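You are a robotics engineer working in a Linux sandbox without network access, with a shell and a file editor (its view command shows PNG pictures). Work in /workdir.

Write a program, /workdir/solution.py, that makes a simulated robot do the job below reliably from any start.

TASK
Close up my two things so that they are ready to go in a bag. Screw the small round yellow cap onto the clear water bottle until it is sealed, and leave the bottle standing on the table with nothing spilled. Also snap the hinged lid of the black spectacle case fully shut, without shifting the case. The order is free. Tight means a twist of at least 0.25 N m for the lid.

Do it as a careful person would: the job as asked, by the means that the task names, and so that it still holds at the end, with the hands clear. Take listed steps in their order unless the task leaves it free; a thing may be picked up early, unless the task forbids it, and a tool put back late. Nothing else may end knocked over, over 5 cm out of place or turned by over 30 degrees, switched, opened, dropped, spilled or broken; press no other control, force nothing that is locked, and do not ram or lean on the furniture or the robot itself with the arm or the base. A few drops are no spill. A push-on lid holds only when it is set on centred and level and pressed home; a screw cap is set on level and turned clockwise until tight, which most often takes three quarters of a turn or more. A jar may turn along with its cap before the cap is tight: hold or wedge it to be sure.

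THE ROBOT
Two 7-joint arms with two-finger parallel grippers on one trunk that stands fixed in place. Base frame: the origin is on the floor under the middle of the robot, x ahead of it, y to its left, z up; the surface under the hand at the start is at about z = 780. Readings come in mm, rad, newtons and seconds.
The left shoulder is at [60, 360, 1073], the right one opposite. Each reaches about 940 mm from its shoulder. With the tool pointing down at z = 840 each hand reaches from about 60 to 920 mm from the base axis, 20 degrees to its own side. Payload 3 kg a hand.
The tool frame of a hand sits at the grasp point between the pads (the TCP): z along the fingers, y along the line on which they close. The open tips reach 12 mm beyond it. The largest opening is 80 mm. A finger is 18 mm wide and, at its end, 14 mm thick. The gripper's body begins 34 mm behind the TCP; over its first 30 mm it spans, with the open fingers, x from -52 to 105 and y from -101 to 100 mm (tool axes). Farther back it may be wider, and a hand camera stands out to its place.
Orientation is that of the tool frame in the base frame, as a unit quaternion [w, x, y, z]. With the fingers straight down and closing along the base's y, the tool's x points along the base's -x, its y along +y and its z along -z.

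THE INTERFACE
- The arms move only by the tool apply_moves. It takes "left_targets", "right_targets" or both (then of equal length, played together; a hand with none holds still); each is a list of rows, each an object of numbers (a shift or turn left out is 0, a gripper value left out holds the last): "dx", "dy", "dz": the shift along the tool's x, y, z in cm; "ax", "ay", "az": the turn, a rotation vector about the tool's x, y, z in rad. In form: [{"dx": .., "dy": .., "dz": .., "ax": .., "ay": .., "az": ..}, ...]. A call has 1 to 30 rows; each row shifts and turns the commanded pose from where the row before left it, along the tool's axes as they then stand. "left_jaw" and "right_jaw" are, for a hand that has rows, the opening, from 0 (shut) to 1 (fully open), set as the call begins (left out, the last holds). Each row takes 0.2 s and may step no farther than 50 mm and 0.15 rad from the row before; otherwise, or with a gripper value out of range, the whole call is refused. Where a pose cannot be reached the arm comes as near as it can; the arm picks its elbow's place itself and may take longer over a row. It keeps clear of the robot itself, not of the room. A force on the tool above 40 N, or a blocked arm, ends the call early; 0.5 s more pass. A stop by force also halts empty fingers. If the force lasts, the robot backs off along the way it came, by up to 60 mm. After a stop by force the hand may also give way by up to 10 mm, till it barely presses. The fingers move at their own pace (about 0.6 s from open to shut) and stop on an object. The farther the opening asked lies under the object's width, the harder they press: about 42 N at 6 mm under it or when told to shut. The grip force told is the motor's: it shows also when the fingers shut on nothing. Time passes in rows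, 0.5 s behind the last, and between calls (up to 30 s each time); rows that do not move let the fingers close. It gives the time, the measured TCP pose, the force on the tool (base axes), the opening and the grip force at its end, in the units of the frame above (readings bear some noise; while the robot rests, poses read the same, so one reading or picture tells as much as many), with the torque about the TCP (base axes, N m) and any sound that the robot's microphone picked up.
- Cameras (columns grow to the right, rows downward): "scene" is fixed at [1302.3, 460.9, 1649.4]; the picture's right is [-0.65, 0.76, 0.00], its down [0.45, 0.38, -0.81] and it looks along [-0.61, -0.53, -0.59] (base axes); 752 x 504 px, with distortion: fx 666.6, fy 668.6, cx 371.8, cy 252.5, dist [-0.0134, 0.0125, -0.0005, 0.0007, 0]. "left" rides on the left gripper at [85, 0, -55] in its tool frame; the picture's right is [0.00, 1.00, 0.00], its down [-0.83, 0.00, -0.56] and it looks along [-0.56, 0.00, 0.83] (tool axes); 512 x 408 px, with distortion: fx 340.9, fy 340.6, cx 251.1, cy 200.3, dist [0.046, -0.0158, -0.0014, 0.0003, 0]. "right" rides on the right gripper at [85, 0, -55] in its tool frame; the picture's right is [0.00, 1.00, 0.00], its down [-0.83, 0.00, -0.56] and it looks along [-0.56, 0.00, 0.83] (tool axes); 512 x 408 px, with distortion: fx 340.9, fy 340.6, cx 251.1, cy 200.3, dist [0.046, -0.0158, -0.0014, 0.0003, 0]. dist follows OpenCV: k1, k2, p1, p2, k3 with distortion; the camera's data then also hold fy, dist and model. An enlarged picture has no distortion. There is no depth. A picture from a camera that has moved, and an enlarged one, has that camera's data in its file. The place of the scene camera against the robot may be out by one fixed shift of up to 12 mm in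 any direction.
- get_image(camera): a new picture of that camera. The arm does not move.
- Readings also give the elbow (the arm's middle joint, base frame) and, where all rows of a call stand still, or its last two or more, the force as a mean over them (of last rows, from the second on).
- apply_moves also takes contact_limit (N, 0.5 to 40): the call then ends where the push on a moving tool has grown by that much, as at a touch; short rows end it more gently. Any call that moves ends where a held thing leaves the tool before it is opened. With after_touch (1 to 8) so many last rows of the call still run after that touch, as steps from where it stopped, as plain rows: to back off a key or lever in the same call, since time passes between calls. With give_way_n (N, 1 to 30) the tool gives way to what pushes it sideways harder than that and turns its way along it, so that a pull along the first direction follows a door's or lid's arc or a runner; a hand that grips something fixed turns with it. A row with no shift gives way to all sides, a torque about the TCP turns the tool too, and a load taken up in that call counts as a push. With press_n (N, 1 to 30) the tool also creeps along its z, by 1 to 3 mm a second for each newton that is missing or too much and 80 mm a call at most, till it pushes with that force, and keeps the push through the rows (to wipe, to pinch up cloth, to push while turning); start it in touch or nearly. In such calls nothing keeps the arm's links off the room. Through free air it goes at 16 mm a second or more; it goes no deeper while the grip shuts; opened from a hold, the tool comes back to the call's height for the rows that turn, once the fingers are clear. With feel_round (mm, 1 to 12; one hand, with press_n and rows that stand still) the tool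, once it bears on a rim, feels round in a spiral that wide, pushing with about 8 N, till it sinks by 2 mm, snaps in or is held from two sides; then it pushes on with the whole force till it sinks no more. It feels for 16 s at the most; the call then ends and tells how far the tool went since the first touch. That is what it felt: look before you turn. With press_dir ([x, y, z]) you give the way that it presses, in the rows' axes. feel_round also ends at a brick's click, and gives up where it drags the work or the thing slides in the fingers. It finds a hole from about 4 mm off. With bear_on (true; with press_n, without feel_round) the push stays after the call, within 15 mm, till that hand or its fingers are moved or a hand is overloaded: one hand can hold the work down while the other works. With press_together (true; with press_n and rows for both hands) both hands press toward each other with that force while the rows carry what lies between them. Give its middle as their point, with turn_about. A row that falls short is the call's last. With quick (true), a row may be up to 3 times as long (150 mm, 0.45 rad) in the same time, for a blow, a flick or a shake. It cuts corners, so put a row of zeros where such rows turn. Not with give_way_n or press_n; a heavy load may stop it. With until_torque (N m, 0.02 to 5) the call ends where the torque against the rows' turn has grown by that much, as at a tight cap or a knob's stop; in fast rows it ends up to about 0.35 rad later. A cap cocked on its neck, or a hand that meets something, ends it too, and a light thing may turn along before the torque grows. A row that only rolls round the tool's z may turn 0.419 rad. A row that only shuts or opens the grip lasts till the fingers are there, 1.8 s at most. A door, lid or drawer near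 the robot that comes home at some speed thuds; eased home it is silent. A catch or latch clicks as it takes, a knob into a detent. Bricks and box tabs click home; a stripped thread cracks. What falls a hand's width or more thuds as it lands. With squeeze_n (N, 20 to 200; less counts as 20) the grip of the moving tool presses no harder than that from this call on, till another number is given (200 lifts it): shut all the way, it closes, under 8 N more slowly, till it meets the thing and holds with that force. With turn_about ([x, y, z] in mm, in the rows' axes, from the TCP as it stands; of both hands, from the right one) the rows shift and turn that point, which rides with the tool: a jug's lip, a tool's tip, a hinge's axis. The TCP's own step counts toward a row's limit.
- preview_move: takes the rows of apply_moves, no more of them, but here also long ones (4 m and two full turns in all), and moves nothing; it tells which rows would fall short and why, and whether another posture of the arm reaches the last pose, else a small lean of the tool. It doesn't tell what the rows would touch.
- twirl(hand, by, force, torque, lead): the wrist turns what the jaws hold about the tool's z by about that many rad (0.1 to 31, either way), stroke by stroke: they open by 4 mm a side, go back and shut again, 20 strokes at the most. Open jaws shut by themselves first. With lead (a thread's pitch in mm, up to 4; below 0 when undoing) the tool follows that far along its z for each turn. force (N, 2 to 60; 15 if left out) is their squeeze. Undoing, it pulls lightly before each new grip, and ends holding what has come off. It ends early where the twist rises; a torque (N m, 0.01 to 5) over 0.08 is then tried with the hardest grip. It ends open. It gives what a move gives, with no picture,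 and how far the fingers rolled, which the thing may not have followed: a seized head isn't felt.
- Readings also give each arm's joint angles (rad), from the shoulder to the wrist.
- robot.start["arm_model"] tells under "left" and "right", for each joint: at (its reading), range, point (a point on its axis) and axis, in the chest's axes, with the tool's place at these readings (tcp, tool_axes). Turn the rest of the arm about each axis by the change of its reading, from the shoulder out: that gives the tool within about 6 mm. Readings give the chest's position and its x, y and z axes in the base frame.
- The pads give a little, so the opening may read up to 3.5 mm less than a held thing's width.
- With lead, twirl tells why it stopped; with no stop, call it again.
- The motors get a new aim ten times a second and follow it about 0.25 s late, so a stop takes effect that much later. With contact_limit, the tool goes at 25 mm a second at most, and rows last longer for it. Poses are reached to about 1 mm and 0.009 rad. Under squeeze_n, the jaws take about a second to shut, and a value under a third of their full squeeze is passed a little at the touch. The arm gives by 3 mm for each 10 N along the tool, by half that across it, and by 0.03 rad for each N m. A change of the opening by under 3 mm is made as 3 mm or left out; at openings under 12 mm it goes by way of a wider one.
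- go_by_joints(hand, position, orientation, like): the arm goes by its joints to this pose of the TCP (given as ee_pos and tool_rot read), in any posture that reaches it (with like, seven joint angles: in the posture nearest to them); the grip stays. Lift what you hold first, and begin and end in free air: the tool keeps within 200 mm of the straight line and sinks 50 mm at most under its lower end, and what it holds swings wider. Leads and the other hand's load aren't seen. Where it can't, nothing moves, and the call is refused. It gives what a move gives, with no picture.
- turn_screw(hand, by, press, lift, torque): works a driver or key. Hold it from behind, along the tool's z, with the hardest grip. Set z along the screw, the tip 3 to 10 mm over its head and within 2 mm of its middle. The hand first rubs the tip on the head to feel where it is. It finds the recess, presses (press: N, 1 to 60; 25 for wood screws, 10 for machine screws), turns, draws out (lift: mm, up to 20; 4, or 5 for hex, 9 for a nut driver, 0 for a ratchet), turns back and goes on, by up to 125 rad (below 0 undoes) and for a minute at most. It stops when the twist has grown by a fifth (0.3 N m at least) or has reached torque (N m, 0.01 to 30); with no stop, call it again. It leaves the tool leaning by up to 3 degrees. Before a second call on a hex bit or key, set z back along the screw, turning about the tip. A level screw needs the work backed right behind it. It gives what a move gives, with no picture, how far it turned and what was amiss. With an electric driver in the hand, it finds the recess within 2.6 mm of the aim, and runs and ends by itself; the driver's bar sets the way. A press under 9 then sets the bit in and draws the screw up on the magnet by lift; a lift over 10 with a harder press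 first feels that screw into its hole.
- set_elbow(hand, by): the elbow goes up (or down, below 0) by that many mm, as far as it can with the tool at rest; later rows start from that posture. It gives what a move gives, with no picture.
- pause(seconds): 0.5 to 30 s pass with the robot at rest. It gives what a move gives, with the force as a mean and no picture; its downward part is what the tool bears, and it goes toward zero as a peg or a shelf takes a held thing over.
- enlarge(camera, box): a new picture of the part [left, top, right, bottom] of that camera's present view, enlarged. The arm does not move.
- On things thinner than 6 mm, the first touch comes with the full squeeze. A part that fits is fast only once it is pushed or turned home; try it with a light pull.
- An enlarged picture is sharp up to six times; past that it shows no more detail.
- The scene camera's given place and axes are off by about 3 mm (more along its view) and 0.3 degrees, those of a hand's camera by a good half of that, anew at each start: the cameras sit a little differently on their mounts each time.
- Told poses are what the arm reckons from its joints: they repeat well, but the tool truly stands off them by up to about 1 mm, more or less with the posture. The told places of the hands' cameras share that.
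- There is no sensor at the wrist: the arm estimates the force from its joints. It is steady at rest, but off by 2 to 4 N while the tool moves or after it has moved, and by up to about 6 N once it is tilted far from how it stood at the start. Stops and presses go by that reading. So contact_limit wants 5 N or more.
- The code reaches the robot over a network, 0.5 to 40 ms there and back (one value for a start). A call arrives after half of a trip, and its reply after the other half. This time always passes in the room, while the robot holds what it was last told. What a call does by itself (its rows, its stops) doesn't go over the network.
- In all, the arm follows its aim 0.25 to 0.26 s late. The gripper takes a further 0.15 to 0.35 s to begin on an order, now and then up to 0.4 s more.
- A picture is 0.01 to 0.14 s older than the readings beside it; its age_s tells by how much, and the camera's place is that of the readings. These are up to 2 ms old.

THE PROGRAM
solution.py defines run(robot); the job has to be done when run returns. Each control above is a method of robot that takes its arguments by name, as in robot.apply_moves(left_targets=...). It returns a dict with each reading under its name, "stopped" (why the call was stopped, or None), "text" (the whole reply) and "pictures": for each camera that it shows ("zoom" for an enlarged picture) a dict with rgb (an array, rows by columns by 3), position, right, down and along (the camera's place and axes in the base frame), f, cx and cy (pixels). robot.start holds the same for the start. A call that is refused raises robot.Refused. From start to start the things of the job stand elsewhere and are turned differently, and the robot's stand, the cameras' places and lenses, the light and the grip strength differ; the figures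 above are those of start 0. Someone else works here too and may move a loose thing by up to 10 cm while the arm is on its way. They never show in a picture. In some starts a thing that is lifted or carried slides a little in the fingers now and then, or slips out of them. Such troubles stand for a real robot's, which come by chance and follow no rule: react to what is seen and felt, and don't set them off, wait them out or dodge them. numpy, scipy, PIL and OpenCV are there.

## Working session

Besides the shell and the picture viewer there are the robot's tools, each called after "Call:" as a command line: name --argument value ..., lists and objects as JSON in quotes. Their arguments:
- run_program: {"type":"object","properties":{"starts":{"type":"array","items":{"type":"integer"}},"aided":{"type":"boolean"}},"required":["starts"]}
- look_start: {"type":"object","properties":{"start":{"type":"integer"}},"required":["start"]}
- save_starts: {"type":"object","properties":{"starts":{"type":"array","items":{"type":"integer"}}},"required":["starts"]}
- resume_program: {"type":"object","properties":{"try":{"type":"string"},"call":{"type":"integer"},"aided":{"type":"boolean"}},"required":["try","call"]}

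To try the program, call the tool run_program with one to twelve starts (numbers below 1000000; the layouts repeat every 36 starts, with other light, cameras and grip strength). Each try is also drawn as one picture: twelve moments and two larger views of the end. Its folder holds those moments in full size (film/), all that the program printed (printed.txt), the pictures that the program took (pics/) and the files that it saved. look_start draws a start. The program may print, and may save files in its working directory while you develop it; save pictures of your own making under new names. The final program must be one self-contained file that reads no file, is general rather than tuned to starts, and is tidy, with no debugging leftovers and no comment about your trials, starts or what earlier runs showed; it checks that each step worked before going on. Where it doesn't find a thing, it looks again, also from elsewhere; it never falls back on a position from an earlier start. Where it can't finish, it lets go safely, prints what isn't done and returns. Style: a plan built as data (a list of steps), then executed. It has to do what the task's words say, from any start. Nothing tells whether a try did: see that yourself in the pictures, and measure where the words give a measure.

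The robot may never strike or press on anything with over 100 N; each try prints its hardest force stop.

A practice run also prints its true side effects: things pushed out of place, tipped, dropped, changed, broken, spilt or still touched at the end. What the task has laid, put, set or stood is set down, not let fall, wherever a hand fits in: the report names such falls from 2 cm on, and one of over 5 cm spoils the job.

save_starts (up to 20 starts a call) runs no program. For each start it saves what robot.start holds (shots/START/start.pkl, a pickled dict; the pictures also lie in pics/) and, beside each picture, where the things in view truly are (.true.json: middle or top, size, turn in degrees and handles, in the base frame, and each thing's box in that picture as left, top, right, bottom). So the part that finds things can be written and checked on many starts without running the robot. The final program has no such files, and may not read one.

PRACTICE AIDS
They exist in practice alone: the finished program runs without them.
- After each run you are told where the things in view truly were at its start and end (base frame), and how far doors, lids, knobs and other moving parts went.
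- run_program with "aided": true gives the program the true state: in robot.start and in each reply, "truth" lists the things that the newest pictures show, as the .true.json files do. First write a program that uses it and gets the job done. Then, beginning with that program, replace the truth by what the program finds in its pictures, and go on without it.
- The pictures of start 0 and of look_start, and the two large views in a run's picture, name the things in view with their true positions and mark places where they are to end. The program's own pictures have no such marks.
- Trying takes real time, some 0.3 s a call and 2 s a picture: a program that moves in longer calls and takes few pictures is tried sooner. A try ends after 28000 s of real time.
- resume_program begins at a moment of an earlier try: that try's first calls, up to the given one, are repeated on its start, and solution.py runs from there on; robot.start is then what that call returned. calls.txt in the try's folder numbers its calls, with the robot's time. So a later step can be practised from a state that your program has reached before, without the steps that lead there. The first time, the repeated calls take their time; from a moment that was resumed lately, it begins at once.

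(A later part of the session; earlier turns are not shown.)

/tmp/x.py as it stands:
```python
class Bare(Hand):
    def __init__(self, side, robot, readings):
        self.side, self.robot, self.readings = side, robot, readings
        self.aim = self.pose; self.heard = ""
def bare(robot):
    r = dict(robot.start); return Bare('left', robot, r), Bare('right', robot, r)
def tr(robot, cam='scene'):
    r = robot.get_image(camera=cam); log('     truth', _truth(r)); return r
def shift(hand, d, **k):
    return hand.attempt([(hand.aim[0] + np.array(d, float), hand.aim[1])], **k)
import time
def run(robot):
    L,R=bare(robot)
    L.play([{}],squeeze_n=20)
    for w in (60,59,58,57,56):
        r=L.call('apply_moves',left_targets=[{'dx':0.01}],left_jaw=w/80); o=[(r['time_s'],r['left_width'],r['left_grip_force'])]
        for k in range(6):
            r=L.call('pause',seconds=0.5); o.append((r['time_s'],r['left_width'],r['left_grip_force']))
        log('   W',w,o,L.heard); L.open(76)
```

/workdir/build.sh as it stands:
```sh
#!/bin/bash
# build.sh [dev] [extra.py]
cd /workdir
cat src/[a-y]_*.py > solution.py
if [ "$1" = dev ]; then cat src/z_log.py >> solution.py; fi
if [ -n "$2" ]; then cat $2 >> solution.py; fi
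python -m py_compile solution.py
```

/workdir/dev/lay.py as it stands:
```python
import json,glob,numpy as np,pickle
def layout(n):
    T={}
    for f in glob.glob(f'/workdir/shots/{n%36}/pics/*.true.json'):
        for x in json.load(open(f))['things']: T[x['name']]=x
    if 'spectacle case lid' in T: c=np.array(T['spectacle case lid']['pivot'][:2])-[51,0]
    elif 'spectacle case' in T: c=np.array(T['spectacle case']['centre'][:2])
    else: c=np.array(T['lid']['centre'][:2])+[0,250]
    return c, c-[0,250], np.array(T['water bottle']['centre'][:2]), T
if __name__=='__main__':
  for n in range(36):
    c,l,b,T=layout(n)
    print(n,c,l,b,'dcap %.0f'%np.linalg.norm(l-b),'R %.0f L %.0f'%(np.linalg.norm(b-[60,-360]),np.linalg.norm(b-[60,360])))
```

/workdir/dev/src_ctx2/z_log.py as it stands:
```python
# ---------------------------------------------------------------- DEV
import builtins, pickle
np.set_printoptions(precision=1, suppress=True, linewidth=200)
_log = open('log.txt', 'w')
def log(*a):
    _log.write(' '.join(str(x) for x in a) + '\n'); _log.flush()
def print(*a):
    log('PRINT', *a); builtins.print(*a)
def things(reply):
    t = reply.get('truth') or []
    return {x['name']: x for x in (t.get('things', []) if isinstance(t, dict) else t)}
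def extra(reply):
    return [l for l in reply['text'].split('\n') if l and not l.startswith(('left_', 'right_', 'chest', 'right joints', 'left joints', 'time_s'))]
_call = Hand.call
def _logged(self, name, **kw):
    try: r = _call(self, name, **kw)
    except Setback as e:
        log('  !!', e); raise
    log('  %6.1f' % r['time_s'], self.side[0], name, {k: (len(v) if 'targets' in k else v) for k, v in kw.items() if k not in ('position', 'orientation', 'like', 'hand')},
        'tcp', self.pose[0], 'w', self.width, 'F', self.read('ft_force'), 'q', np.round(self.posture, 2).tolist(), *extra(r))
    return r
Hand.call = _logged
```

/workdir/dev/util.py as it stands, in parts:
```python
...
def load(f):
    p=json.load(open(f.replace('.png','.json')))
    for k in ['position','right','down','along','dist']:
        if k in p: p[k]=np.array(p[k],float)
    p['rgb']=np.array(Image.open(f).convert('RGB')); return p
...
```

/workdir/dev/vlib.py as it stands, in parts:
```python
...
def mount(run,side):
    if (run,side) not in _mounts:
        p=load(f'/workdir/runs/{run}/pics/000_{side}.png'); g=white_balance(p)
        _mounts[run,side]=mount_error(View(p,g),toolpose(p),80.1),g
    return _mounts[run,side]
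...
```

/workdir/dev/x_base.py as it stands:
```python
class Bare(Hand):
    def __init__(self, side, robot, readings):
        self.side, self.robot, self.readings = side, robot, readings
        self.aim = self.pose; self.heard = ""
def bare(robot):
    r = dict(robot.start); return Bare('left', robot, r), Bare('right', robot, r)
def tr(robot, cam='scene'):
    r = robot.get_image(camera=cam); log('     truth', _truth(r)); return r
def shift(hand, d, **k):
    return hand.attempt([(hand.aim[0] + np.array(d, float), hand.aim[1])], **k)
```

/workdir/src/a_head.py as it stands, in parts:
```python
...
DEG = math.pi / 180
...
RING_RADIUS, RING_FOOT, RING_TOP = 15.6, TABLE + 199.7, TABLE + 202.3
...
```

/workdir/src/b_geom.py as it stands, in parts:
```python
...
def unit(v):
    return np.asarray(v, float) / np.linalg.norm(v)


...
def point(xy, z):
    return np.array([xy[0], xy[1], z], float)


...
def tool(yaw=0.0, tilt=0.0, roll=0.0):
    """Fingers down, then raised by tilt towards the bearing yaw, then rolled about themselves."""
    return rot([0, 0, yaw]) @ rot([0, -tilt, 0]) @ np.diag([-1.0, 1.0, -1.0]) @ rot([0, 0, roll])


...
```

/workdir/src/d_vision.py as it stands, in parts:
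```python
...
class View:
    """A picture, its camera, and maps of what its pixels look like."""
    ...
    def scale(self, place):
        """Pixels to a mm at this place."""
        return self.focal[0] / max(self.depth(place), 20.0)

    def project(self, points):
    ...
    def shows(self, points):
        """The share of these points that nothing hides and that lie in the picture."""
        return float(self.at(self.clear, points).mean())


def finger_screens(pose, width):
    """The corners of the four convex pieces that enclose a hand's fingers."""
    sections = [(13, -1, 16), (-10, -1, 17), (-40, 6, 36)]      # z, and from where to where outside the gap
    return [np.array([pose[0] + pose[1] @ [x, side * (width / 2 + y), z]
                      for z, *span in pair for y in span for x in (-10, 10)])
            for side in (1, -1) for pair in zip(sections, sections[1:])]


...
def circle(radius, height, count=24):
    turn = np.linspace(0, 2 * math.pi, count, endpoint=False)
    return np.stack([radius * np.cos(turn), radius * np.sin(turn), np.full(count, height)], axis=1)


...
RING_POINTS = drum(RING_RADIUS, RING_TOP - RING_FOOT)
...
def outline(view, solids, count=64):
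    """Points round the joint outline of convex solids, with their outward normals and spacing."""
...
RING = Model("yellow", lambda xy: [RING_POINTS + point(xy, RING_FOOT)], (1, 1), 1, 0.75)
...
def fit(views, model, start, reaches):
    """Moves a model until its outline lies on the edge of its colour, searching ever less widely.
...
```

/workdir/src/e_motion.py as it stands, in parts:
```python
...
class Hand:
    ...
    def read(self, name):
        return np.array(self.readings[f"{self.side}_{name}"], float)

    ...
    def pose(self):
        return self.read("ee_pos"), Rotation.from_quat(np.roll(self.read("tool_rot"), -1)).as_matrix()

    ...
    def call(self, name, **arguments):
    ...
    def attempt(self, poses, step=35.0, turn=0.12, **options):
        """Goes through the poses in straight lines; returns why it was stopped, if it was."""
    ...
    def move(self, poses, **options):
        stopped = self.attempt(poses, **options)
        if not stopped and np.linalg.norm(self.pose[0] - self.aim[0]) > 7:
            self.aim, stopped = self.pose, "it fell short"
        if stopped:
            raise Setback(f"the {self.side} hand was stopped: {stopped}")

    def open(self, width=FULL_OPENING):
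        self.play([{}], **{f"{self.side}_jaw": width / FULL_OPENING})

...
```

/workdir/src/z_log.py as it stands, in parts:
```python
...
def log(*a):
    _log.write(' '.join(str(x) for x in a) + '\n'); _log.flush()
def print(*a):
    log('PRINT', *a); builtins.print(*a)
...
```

View /tmp/m.png

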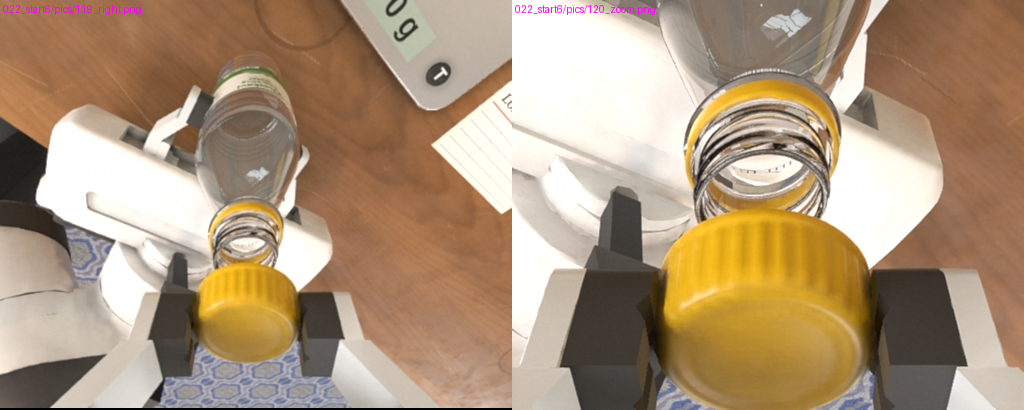

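```bash
cd /workdir && for s in 1 7 8; do ls runs/028_start$s/pics | grep -c png; ls runs/028_start$s/pics | grep png | tr '\n' ' ' | sed 's/.png//g' | cut -c1-100; ls runs/028_start$s/pics | grep png | tail -1; done; ls runs/028_start7/pics | grep png | tr '\n' ' ' | sed 's/.png//g' | cut -c400-1300; python - <<'E'
import pickle
R=pickle.load(open('/workdir/runs/028_start7/recs.pkl','rb')); print([(r['n'],r['name'][0],r['cam'][0]) for r in R if 85<r['n']<125])
E
```

```text
831
000_left 000_right 000_scene 003_left 004_right 005_zoom 006_zoom 010_left 011_right 012_zoom 013_zo
999_left.png
291
000_left 000_right 000_scene 003_left 004_right 005_zoom 006_zoom 010_left 011_right 012_zoom 013_zo
605_zoom.png
486
000_left 000_right 000_scene 003_left 004_right 005_zoom 006_zoom 010_left 011_right 012_zoom 013_zo
970_zoom.png
103_zoom 107_right 109_right 110_zoom 122_left 123_right 124_zoom 125_zoom 129_left 130_right 131_zoom 132_zoom 135_right 138_right 140_right 145_left 146_right 147_zoom 153_left 154_right 155_zoom 156_zoom 157_zoom 158_zoom 167_left 168_right 169_zoom 172_right 173_zoom 176_right 178_right 179_zoom 190_left 191_right 192_zoom 193_zoom 197_left 198_right 199_zoom 200_zoom 209_left 210_right 211_zoom 213_left 214_right 215_zoom 217_right 218_zoom 222_right 231_left 232_right 233_zoom 234_zoom 237_left 238_right 239_zoom 240_zoom 241_zoom 248_left 249_right 250_zoom 257_left 258_right 259_zoom 260_zoom 263_left 264_right 265_zoom 266_zoom 267_zoom 274_left 275_right 276_zoom 283_left 284_right 285_zoom 286_zoom 289_left 290_right 291_zoom 292_zoom 293_zoom 294_zoom 295_zoom 302_left 303_right 304_zoom 311_left 312_right 313_zoom 314_zoom 315_left 316_right 317_zoom 318_zoom 321_left 322_rig
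[(87, 'g', 'r'), (88, 'e', 'r'), (91, 'g', 'r'), (93, 'g', 'r'), (94, 'e', 'r'), (103, 'g', 'l'), (104, 'g', 'r'), (105, 'e', 'r'), (106, 'e', 'r'), (109, 'g', 'l'), (110, 'g', 'r'), (111, 'e', 'r'), (112, 'e', 'r'), (115, 'g', 'r'), (118, 'g', 'r'), (120, 'g', 'r'), (124, 'g', 'l')]
```

```bash
cd /workdir && cat >> dev/vlib.py <<'E'
def recs(run):
    R=pickle.load(open(f'/workdir/runs/{run}/recs.pkl','rb'))
    F=sorted((f for f in glob.glob(f'/workdir/runs/{run}/pics/*.png') if int(f.split('/')[-1].split('_')[0])>0),key=lambda f:int(f.split('/')[-1].split('_')[0]))
    assert len(F)==len(R),(len(F),len(R))
    for r,f in zip(R,F): r['file'],r['run'],r['pic']=f,run,f.split('/')[-1][:-4]
    return R
def recview(r,screens=True):
    e,g=mount(r['run'],r['cam']); pose,width,_=r['hands'][r['cam']]
    return View(load(r['file']),g,pose[1]@e,finger_screens(pose,width) if screens else [])
def crop(r,c,size=36,px_out=200,txt='',solids=None):
    p=load(r['file']); v=recview(r); c=np.array(c,float); px=v.project(c); h=size*v.scale(c)
    if not(0<px[0]<512 and 0<px[1]<408): return None
    k=px_out/(2*h); M=np.array([[k,0,px_out/2-k*px[0]],[0,k,px_out/2-k*px[1]]])
    im=cv2.warpAffine(p['rgb'],M,(px_out,px_out),flags=cv2.INTER_CUBIC)
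    if solids:
        at,n,l=outline(v,solids,40)
        for q in at: cv2.circle(im,tuple(np.round(M@[*q,1]).astype(int).tolist()),1,(0,255,0),-1)
    cv2.putText(im,r['run'][-2:]+' '+r['pic']+' '+txt,(2,12),0,.4,(255,0,255)); return im
def sheet(ims,cols=6,out='/tmp/m.png'):
    ims=[i for i in ims if i is not None]
    while len(ims)%cols: ims.append(ims[0]*0)
    Image.fromarray(np.vstack([np.hstack(ims[i:i+cols]) for i in range(0,len(ims),cols)])).save(out)
E
cat > /tmp/v.py <<'E'
exec(open('/workdir/dev/vlib.py').read())
ims=[]
for run,ns in (('028_start7',[(100,108),(144,155),(200,222)]),('028_start1',[(100,135)])):
    R=recs(run)
    for k,r in enumerate(R):
        if any(a<=r['n']<=b for a,b in ns) and r['name']=='enlarge':
            t=[q for q in R[k:] if 'lid' in q['fresh']][0]['truth']['lid']
            ims.append(crop(r,t['centre'],txt=str(t['tilt'])))
ims=[i for i in ims if i is not None]; print(len(ims)); sheet(ims[:24])
E
python /tmp/v.py
```

```text
22
```

View /tmp/m.png

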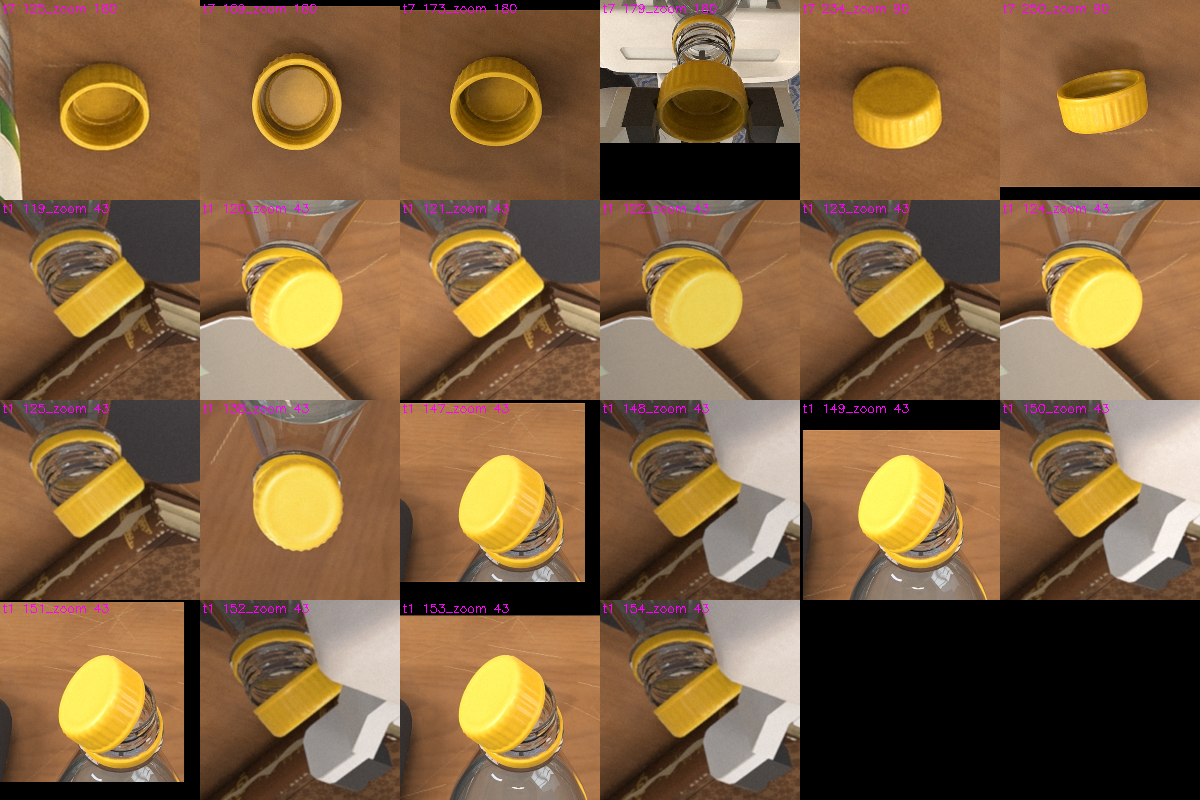

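```bash
cd /workdir && sed -n 144,153p runs/028_start7/calls.txt; cat dev/x_base.py > /tmp/x.py; cat >> /tmp/x.py <<'E'
def gbj(H,pose):
    q=np.roll(Rotation.from_matrix(pose[1]).as_quat(),1)
    H.call('go_by_joints',hand=H.side,position=pose[0].tolist(),orientation=q.tolist()); H.aim=H.pose
def run(robot):
    L,R=bare(robot); log('arm_model' in robot.start)
    L.open(32)
    xy=(740,90)
    gbj(L,(point(xy,1080),tool(-20*DEG,20*DEG,math.pi)))
    for t,z in ((50,835),(60,845),(70,860)):
        L.move([(point(xy,z+30),tool(-20*DEG,t*DEG,math.pi))])
        L.move([(point(xy,z),L.aim[1])])
        L.attempt([(point(xy,795),L.aim[1])],step=3,contact_limit=5); log('   W',t,L.pose[0],L.read('ft_force'))
        shift(L,(0,0,30))
    L.move([(point(xy,1080),tool(-20*DEG,20*DEG,math.pi))])
    gbj(L,(point(xy,1080),tool(-20*DEG,20*DEG,0)))
    for t,z in ((26,825),(32,835),(40,850)):
        L.move([(point(xy,z+30),tool(-20*DEG,t*DEG,0))])
        L.move([(point(xy,z),L.aim[1])])
        L.attempt([(point(xy,792),L.aim[1])],step=3,contact_limit=5); log('   W',-t,L.pose[0],L.read('ft_force'))
        shift(L,(0,0,30))
E
./build.sh dev /tmp/x.py
```

```text
144 163.5 s get_image
145 163.6 s get_image
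146 164.1 s enlarge
147 166.4 s apply_moves
148 166.4 s get_image
149 166.5 s enlarge
150 168.2 s apply_moves
151 170.1 s apply_moves
152 170.1 s get_image
153 174.5 s apply_moves
```

```bash
cd /workdir && sed -n 124,133p runs/028_start7/calls.txt | tr '\n' ';'; grep -n "STEP hold" -A3 runs/028_start7/log.txt | sed -n 6,8p | cut -c1-100
```

```text
124 141.7 s get_image;125 141.7 s get_image;126 141.7 s enlarge;127 142.7 s apply_moves;128 145.1 s go_by_joints;129 146.5 s apply_moves;130 149.8 s go_by_joints;131 149.8 s get_image;132 149.8 s get_image;133 149.9 s enlarge;153:STEP hold the bottle
154-   146.5 l apply_moves {'left_targets': 1, 'left_jaw': 1.0} tcp [ 449.9  274.8 1299.8] w 79.9 g 
155-   149.8 l go_by_joints {} tcp [ 674.5 -184.  1067.4] w 79.9 g 0.1 F [ 2.  -1.   3.3] q [0.79, 0
```

Call:
resume_program --try "runs/028_start7" --call 129 --aided true

```text
start 7: the program crashed; ended at 168 s after 11 calls; force stops 0; side effects: water was pushed out of place; picture: runs/029_start7/film.png
truly, at the start (base frame, mm): water bottle middle [790.0, 130.0, 886.0], turned -177.0 degrees; spectacle case lid middle [865.0, 261.0, 848.0], turned to 100.0 degrees (shut 0.0, open 100.0); lid middle [790.0, 11.0, 786.0], turned -90.0 degrees
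truly, at the end (base frame, mm): 
truly, parts that move: spectacle case lid turns from 0 (shut) to 100 (open) degrees: 100 at the start, -0 to 100 on the way, -0 at the end; poetry book cover turns from 0 (shut) to 180 (open) degrees: -0 at the start, -0 to -0 on the way, -0 at the end; left table drawer slides from 0 (shut) to 330 (open) mm: 0 at the start, 0 to 0 on the way, 0 at the end; middle table drawer slides from 0 (shut) to 330 (open) mm: 0 at the start, 0 to 0 on the way, 0 at the end; kitchen scale tare button slides from 0 (shut) to 2 (open) mm: -0 at the start, -0 to -0 on the way, -0 at the end
Traceback (most recent call last):
  File "solution.py", line 1460, in run
    L.move([(point(xy,z+30),tool(-20*DEG,t*DEG,math.pi))])
    ~~~~~~^^^^^^^^^^^^^^^^^^^^^^^^^^^^^^^^^^^^^^^^^^^^^^^^
  File "solution.py", line 705, in move
    raise Setback(f"the {self.side} hand was stopped: {stopped}")
<run_path>.Setback: the left hand was stopped: it fell short
```

```bash
cd /workdir && head -1 runs/029_start7/log.txt; grep -E "   W|stopped|!!" runs/029_start7/log.txt | cut -c1-200
```

```text
True
   W 50 [739.1  89.3 795.4] [ 1.4 -1.5  2.7]
   165.6 l apply_moves {'left_targets': 17, 'contact_limit': 5} tcp [739.2  88.4 803.1] w 31.6 g 0.0 F [ 0.2 -1.1  1.6] q [-0.31, 1.04, 0.74, 1.67, -2.85, 0.46, -0.9] stopped in row 16 (left hand): th
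   W 60 [739.2  88.4 803.1] [ 0.2 -1.1  1.6]
```

```bash
cd /workdir; cat runs/029_start7/log.txt | sed -e "s/'left_targets'/rows/; s/apply_moves/mv/; s/  */ /g" | cut -c1-170; python - <<'E'
s=open('/tmp/x.py').read()
a=s.index("    gbj(L,(point(xy,1080),tool(-20*DEG,20*DEG,math.pi)))"); b=s.index("    gbj(L,(point(xy,1080),tool(-20*DEG,20*DEG,0)))")
open('/tmp/x.py','w').write(s[:a]+s[b:])
E
./build.sh dev /tmp/x.py
```

```text
True
 149.0 l mv {rows: 1, 'left_jaw': 0.4} tcp [ 450.1 274.8 1300. ] w 31.6 g 0.0 F [-0.2 -1.2 0.4] q [0.23, -0.57, -0.03, 2.08, 0.04, 1.46, -0.3]
 153.0 l go_by_joints {} tcp [ 740.1 89.7 1080.3] w 31.6 g 0.1 F [0.2 0.5 0.9] q [-0.33, 0.55, 0.88, 1.6, -0.58, 0.88, -2.78]
 155.2 l mv {rows: 7} tcp [739.7 89.3 864.9] w 31.6 g 0.0 F [2.5 0.5 0.6] q [-0.11, 0.81, 0.46, 1.63, -2.35, 0.16, -1.12]
 156.1 l mv {rows: 1} tcp [739.8 89.8 834.4] w 31.6 g 0.2 F [ 0.8 -1.2 0.6] q [-0.13, 0.88, 0.5, 1.61, -2.43, 0.2, -1.08]
 159.4 l mv {rows: 14, 'contact_limit': 5} tcp [739.1 89.3 795.4] w 31.6 g 0.0 F [ 1.4 -1.5 2.7] q [-0.14, 0.97, 0.52, 1.57, -2.52, 0.24, -1.04]
 W 50 [739.1 89.3 795.4] [ 1.4 -1.5 2.7]
 160.1 l mv {rows: 1} tcp [739.5 90.3 825.2] w 31.6 g 0.0 F [ 1.5 -1.2 1.7] q [-0.13, 0.9, 0.5, 1.6, -2.46, 0.21, -1.06]
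 161.2 l mv {rows: 2} tcp [738.7 89.6 875. ] w 31.6 g 0.1 F [ 1.9 -2.8 -0.6] q [-0.27, 0.84, 0.69, 1.72, -2.75, 0.37, -0.85]
 161.9 l mv {rows: 1} tcp [739. 88.8 845.8] w 31.6 g 0.0 F [ 2.6 -0.4 1.9] q [-0.26, 0.9, 0.68, 1.7, -2.81, 0.4, -0.83]
 165.6 l mv {rows: 17, 'contact_limit': 5} tcp [739.2 88.4 803.1] w 31.6 g 0.0 F [ 0.2 -1.1 1.6] q [-0.31, 1.04, 0.74, 1.67, -2.85, 0.46, -0.9] stopped in row 16 (left ha
 W 60 [739.2 88.4 803.1] [ 0.2 -1.1 1.6]
 166.3 l mv {rows: 1} tcp [739.5 90.1 832.7] w 31.6 g 0.1 F [ 2.1 -0.7 0.2] q [-0.32, 0.96, 0.74, 1.7, -2.8, 0.43, -0.91]
 167.6 l mv {rows: 2} tcp [740.9 90.2 867.7] w 31.6 g 0.0 F [ 2.8 -1.9 1.6] q [-0.7, 1.36, 1.19, 1.81, -2.85, 0.63, -1.44] left hand out of reach, approached as far as th
```

Call:
resume_program --try "runs/028_start7" --call 129 --aided true

```text
start 7: the program ran to its end; ended at 171 s after 14 calls; force stops 0; side effects: water was pushed out of place; picture: runs/030_start7/film.png
truly, at the start (base frame, mm): water bottle middle [790.0, 130.0, 886.0], turned -177.0 degrees; spectacle case lid middle [865.0, 261.0, 848.0], turned to 100.0 degrees (shut 0.0, open 100.0); lid middle [790.0, 11.0, 786.0], turned -90.0 degrees
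truly, at the end (base frame, mm): 
truly, parts that move: spectacle case lid turns from 0 (shut) to 100 (open) degrees: 100 at the start, -0 to 100 on the way, -0 at the end
```

```bash
cd /workdir && d=$(ls -d runs/* | tail -1); echo $d; grep -E "   W|stopped|!!" $d/log.txt | cut -c1-200
```

```text
runs/030_start7
   156.8 l apply_moves {'left_targets': 11, 'contact_limit': 5} tcp [739.7  89.  795.9] w 31.6 g 0.0 F [ 0.8 -0.8  0. ] q [0.39, 0.83, -0.01, 1.75, -0.02, 0.1, 0.05] stopped in row 11 (left hand): the
   W -26 [739.7  89.  795.9] [ 0.8 -0.8  0. ]
   163.1 l apply_moves {'left_targets': 15, 'contact_limit': 5} tcp [740.4  89.5 796.1] w 31.6 g 0.1 F [-2.1 -0.6  1.1] q [0.4, 0.84, -0.03, 1.8, -0.02, -0.05, 0.06] stopped in row 15 (left hand): the
   W -32 [740.4  89.5 796.1] [-2.1 -0.6  1.1]
   170.2 l apply_moves {'left_targets': 20, 'contact_limit': 5} tcp [739.5  90.7 796.1] w 31.6 g 0.0 F [-0.4 -0.2  1.5] q [0.43, 0.87, -0.06, 1.84, -0.01, -0.27, 0.08] stopped in row 20 (left hand): t
   W -40 [739.5  90.7 796.1] [-0.4 -0.2  1.5]
```

```bash
cd /workdir
cat > dev/t_ring.py <<'E'
exec(open('/workdir/dev/vlib.py').read())
def ringdata(runs):
    D=[]
    for run in runs:
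        seen=set()
        for r in recs(run):
            b=r['truth'].get('water bottle')
            if r['name']!='enlarge' or not b or b['tilt']>1: continue
            c=r['truth'].get('lid')
            if c and c['centre'][2]>950 and c['tilt']>5: continue
            v=recview(r); P=point(b['centre'],RING_TOP); px=v.project(P)
            if np.linalg.norm(px-[256,205])>120 or v.shows(RING_POINTS+P)<0.6: continue
            key=tuple(np.round((v.position-P)/25))+(c and c['centre'][2]>950,)
            if key in seen: continue
            seen.add(key); D.append((r,v,np.array(b['centre'])))
    return D
if __name__=='__main__':
    D=ringdata(sys.argv[1:]); print(len(D))
    rows=[]
    for r,v,b in D:
        f=fit([v],RING,b[:2],(3,1)); d=point(b,RING_TOP)-v.position; u=unit(d[:2]); e=f.values-b[:2]
        rows.append((np.degrees(np.arctan2(np.hypot(*d[:2]),-d[2])),np.linalg.norm(d),e@u,u[0]*e[1]-u[1]*e[0],f.quality,b[2]-886))
    A=np.array(rows)
    for lo,hi in ((0,200),(200,300),(300,900)):
        for a0,a1 in ((0,30),(30,45),(45,90)):
            m=(A[:,1]>=lo)&(A[:,1]<hi)&(A[:,0]>=a0)&(A[:,0]<a1)
            if m.any(): print(lo,a0,m.sum(),'along %.1f sd %.1f  across %.1f sd %.1f q min %.2f med %.2f'%(A[m,2].mean(),A[m,2].std(),A[m,3].mean(),A[m,3].std(),A[m,4].min(),np.median(A[m,4])))
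    o=np.argsort(A[:,4])[:12]
    sheet([crop(D[i][0],point(D[i][2],RING_TOP),24,300,'%.2f'%A[i,4],RING.solids(fit([D[i][1]],RING,D[i][2][:2],(3,1)).values)) for i in o],4)
E
python dev/t_ring.py 028_start{1,6,7,8}
```

```text
58
0 30 8 along -0.9 sd 0.6  across 0.2 sd 0.8 q min 0.72 med 0.95
0 45 13 along -2.2 sd 0.9  across 0.3 sd 0.7 q min 0.94 med 1.00
200 30 9 along -1.2 sd 0.6  across 0.8 sd 0.5 q min 0.98 med 1.00
300 30 1 along 0.4 sd 0.0  across -0.7 sd 0.0 q min 1.00 med 1.00
300 45 27 along -1.7 sd 1.9  across 0.4 sd 1.5 q min 0.96 med 1.00
```

View /tmp/m.png

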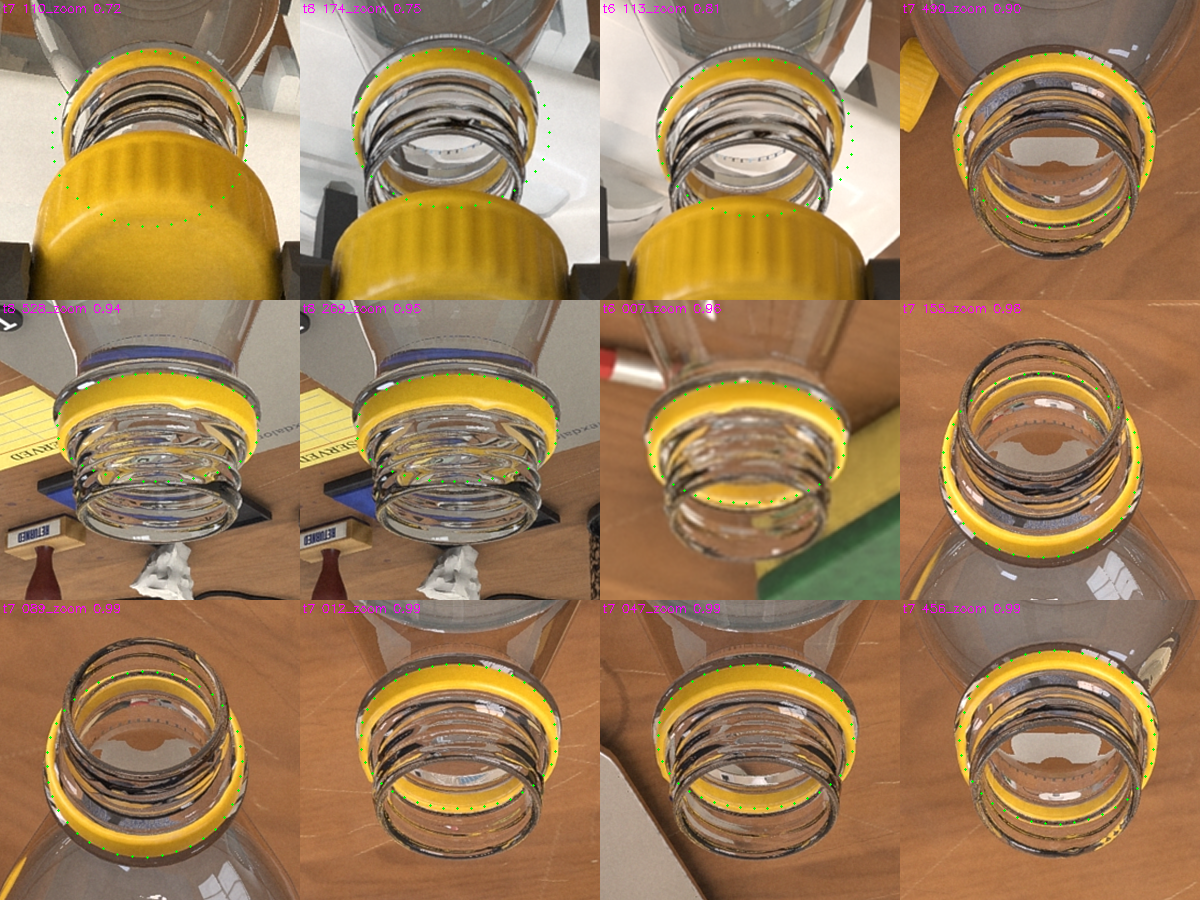

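```bash
cd /workdir; wc -l src/*.py; cat src/a_head.py src/b_geom.py
```

```text
   58 src/a_head.py
  102 src/b_geom.py
  118 src/c_kin.py
  359 src/d_vision.py
   94 src/e_motion.py
  178 src/f_routes.py
  460 src/g_job.py
   71 src/z_log.py
 1440 total
"""Screw the yellow cap onto the water bottle and snap the spectacle case shut.

Lengths are in mm and angles in rad, in the base frame unless said otherwise.
A pose is a pair (position, rotation matrix) of a hand's tool frame.
"""
import copy
import math
from collections import Counter, namedtuple

import cv2
import numpy as np
from scipy.optimize import minimize
from scipy.sparse import csr_matrix
from scipy.sparse.csgraph import dijkstra
from scipy.spatial.transform import Rotation

DEG = math.pi / 180
UP = np.array([0.0, 0.0, 1.0])

# ---------------------------------------------------------------- sizes of the things

TABLE = 780.0
CAP_RADIUS, CAP_HEIGHT, CAP_BEVEL, CAP_PITCH = 16.0, 13.0, 1.5, 3.0
BOTTLE_RADIUS = 32.0
RING_RADIUS, RING_FOOT, RING_TOP = 15.6, TABLE + 199.7, TABLE + 202.3
MOUTH = TABLE + 213.0                       # top of the bottle's neck
CAP_SEATED, CAP_TIGHT = MOUTH - 6.4, MOUTH - 9.3      # height of the cap's lower edge
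CASE_LENGTH, CASE_WIDTH, CASE_HALF_HEIGHT = 165.0, 100.0, 21.0
HINGE_BACK = 51.0                           # from the middle of the case to its hinge
CASE_CORNER = 32.0
CASE_PROFILE = [(0, 0), (6, 14), (12, 19), (23, 21)]  # each half as (inset from its rim, height over it)
# places on the lid as (distance from the hinge, height over the lid's rim)
LID_CREST = (92.0, 21.7)                    # the corner by which the lid is pressed down
LID_PINCH, LID_PINCH_SLOPE = (78.0, 19.5), 9 * DEG    # where the lid's wall is pinched

# ---------------------------------------------------------------- sizes of the robot

FINGERTIP, FINGER_HALF_WIDTH, FULL_OPENING = 12.0, 9.0, 80.0
# two edges where a finger meets its dark pad, in the tool frame, with y counted from the pad's face
PAD_SEAMS = [((10.2, 8.7, 6.0), (10.2, 8.7, -5.0)), ((7.2, 7.8, -6.7), (-2.8, 7.8, -6.7))]
JOINT_MARGIN = 0.08
STRAIGHT_ELBOW = 0.66
# (link, x, y, z, radius): from the shoulder with all joints at zero, y towards the other arm
LINK_BALLS = [(2, 0, 0, 120, 66), (2, 10, 0, 220, 66), (3, 82, 45, 316, 66), (3, 82, -45, 316, 66),
              (3, 10, 0, 400, 64), (4, 0, 0, 480, 62), (4, 0, 55, 550, 48), (4, 0, 85, 620, 46),
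              (4, 0, 82, 700, 54), (5, 0, 0, 700, 58), (5, -44, 0, 700, 52), (5, -88, 0, 655, 50),
              (5, -88, 0, 700, 50), (5, -88, 0, 745, 48), (6, -88, 0, 785, 48), (6, -122, -48, 785, 36)]
# (x, y, z, radius) in the tool frame: the gripper's body, the box on it, the camera
HAND_BALLS = [(0, y, z, r) for y in (-78, -39, 0, 39, 78) for z, r in ((-56, 27), (-82, 34))]
HAND_BALLS += [(-38, 0, -48, 20), (-38, 0, -72, 20), (55, 0, -88, 14), (90, 0, -62, 26)]

TRAVEL_HEIGHT = MOUTH + 75                  # from here up the hand clears all the things


class Setback(Exception):
    """A step did not go as it should."""


# ---------------------------------------------------------------- geometry

def unit(v):
    return np.asarray(v, float) / np.linalg.norm(v)


def rot(vector):
    return Rotation.from_rotvec(vector).as_matrix()


def rotvec(matrix):
    return Rotation.from_matrix(matrix).as_rotvec()


def point(xy, z):
    return np.array([xy[0], xy[1], z], float)


def apart(a, b):
    """Distance between two places, seen from above."""
    return math.hypot(a[0] - b[0], a[1] - b[1])


def bearing(origin, target):
    return math.atan2(target[1] - origin[1], target[0] - origin[0])


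def tool(yaw=0.0, tilt=0.0, roll=0.0):
    """Fingers down, then raised by tilt towards the bearing yaw, then rolled about themselves."""
    return rot([0, 0, yaw]) @ rot([0, -tilt, 0]) @ np.diag([-1.0, 1.0, -1.0]) @ rot([0, 0, roll])


def backed(pose, by):
    """The pose drawn back along its fingers."""
    return pose[0] - by * pose[1][:, 2], pose[1]


def raised(pose, height=TRAVEL_HEIGHT):
    return point(pose[0], max(height, pose[0][2])), pose[1]


def alike(a, b):
    return np.linalg.norm(a[0] - b[0]) < 20 and np.linalg.norm(rotvec(a[1].T @ b[1])) < 0.09


def between(a, b, step, turn):
    """Poses after a up to b, at most step and turn apart."""
    twist = rotvec(a[1].T @ b[1])
    count = max(1, math.ceil(np.linalg.norm(b[0] - a[0]) / step), math.ceil(np.linalg.norm(twist) / turn))
    return [(a[0] + (b[0] - a[0]) * k / count, a[1] @ rot(twist * k / count)) for k in range(1, count + 1)]


# A box with rounded edges; a ball and a post are special cases of it.
Shape = namedtuple("Shape", "centre axes half radius")


def ball(centre, radius):
    return Shape(centre, np.eye(3), np.zeros(3), radius)


def post(xy, foot, top, radius):
    return Shape(point(xy, (foot + top) / 2), np.eye(3), np.array([0, 0, (top - foot) / 2]), radius)


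def distance_to(shapes, points):
    """Distance of each point from the nearest shape."""
    nearest = np.full(points.shape[:-1], 1e3)
    for shape in shapes:
        beyond = np.maximum(np.abs((points - shape.centre) @ shape.axes) - shape.half, 0)
        nearest = np.minimum(nearest, np.linalg.norm(beyond, axis=-1) - shape.radius)
    return nearest


def bottle_shapes(xy):
    return [post(xy, TABLE, TABLE + 130, BOTTLE_RADIUS), post(xy, TABLE, TABLE + 165, 25),
            post(xy, TABLE, MOUTH - 10, 17)]


class Case(namedtuple("Case", "x y yaw angle")):
    """Middle of the case, bearing from there to its hinge, and how far the lid stands open."""

    @property
    def axes(self):
        """Columns: towards the hinge, along the hinge, up."""
        return rot([0, 0, self.yaw])

    @property
    def hinge(self):
        return point(self, TABLE + CASE_HALF_HEIGHT) + HINGE_BACK * self.axes[:, 0]

    def lid_axes(self, angle=None):
        return self.axes @ rot([0, self.angle if angle is None else angle, 0])

    def on_lid(self, out, over, along=0.0, angle=None):
        return self.hinge + self.lid_axes(angle) @ [-out, along, over]

    def shapes(self):
        half = np.array([CASE_WIDTH, CASE_LENGTH, CASE_HALF_HEIGHT]) / 2 - 8
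        return [Shape(point(self, TABLE + CASE_HALF_HEIGHT / 2), self.axes, half, 8),
                Shape(self.on_lid(HINGE_BACK, CASE_HALF_HEIGHT / 2), self.lid_axes(), half, 8)]
```

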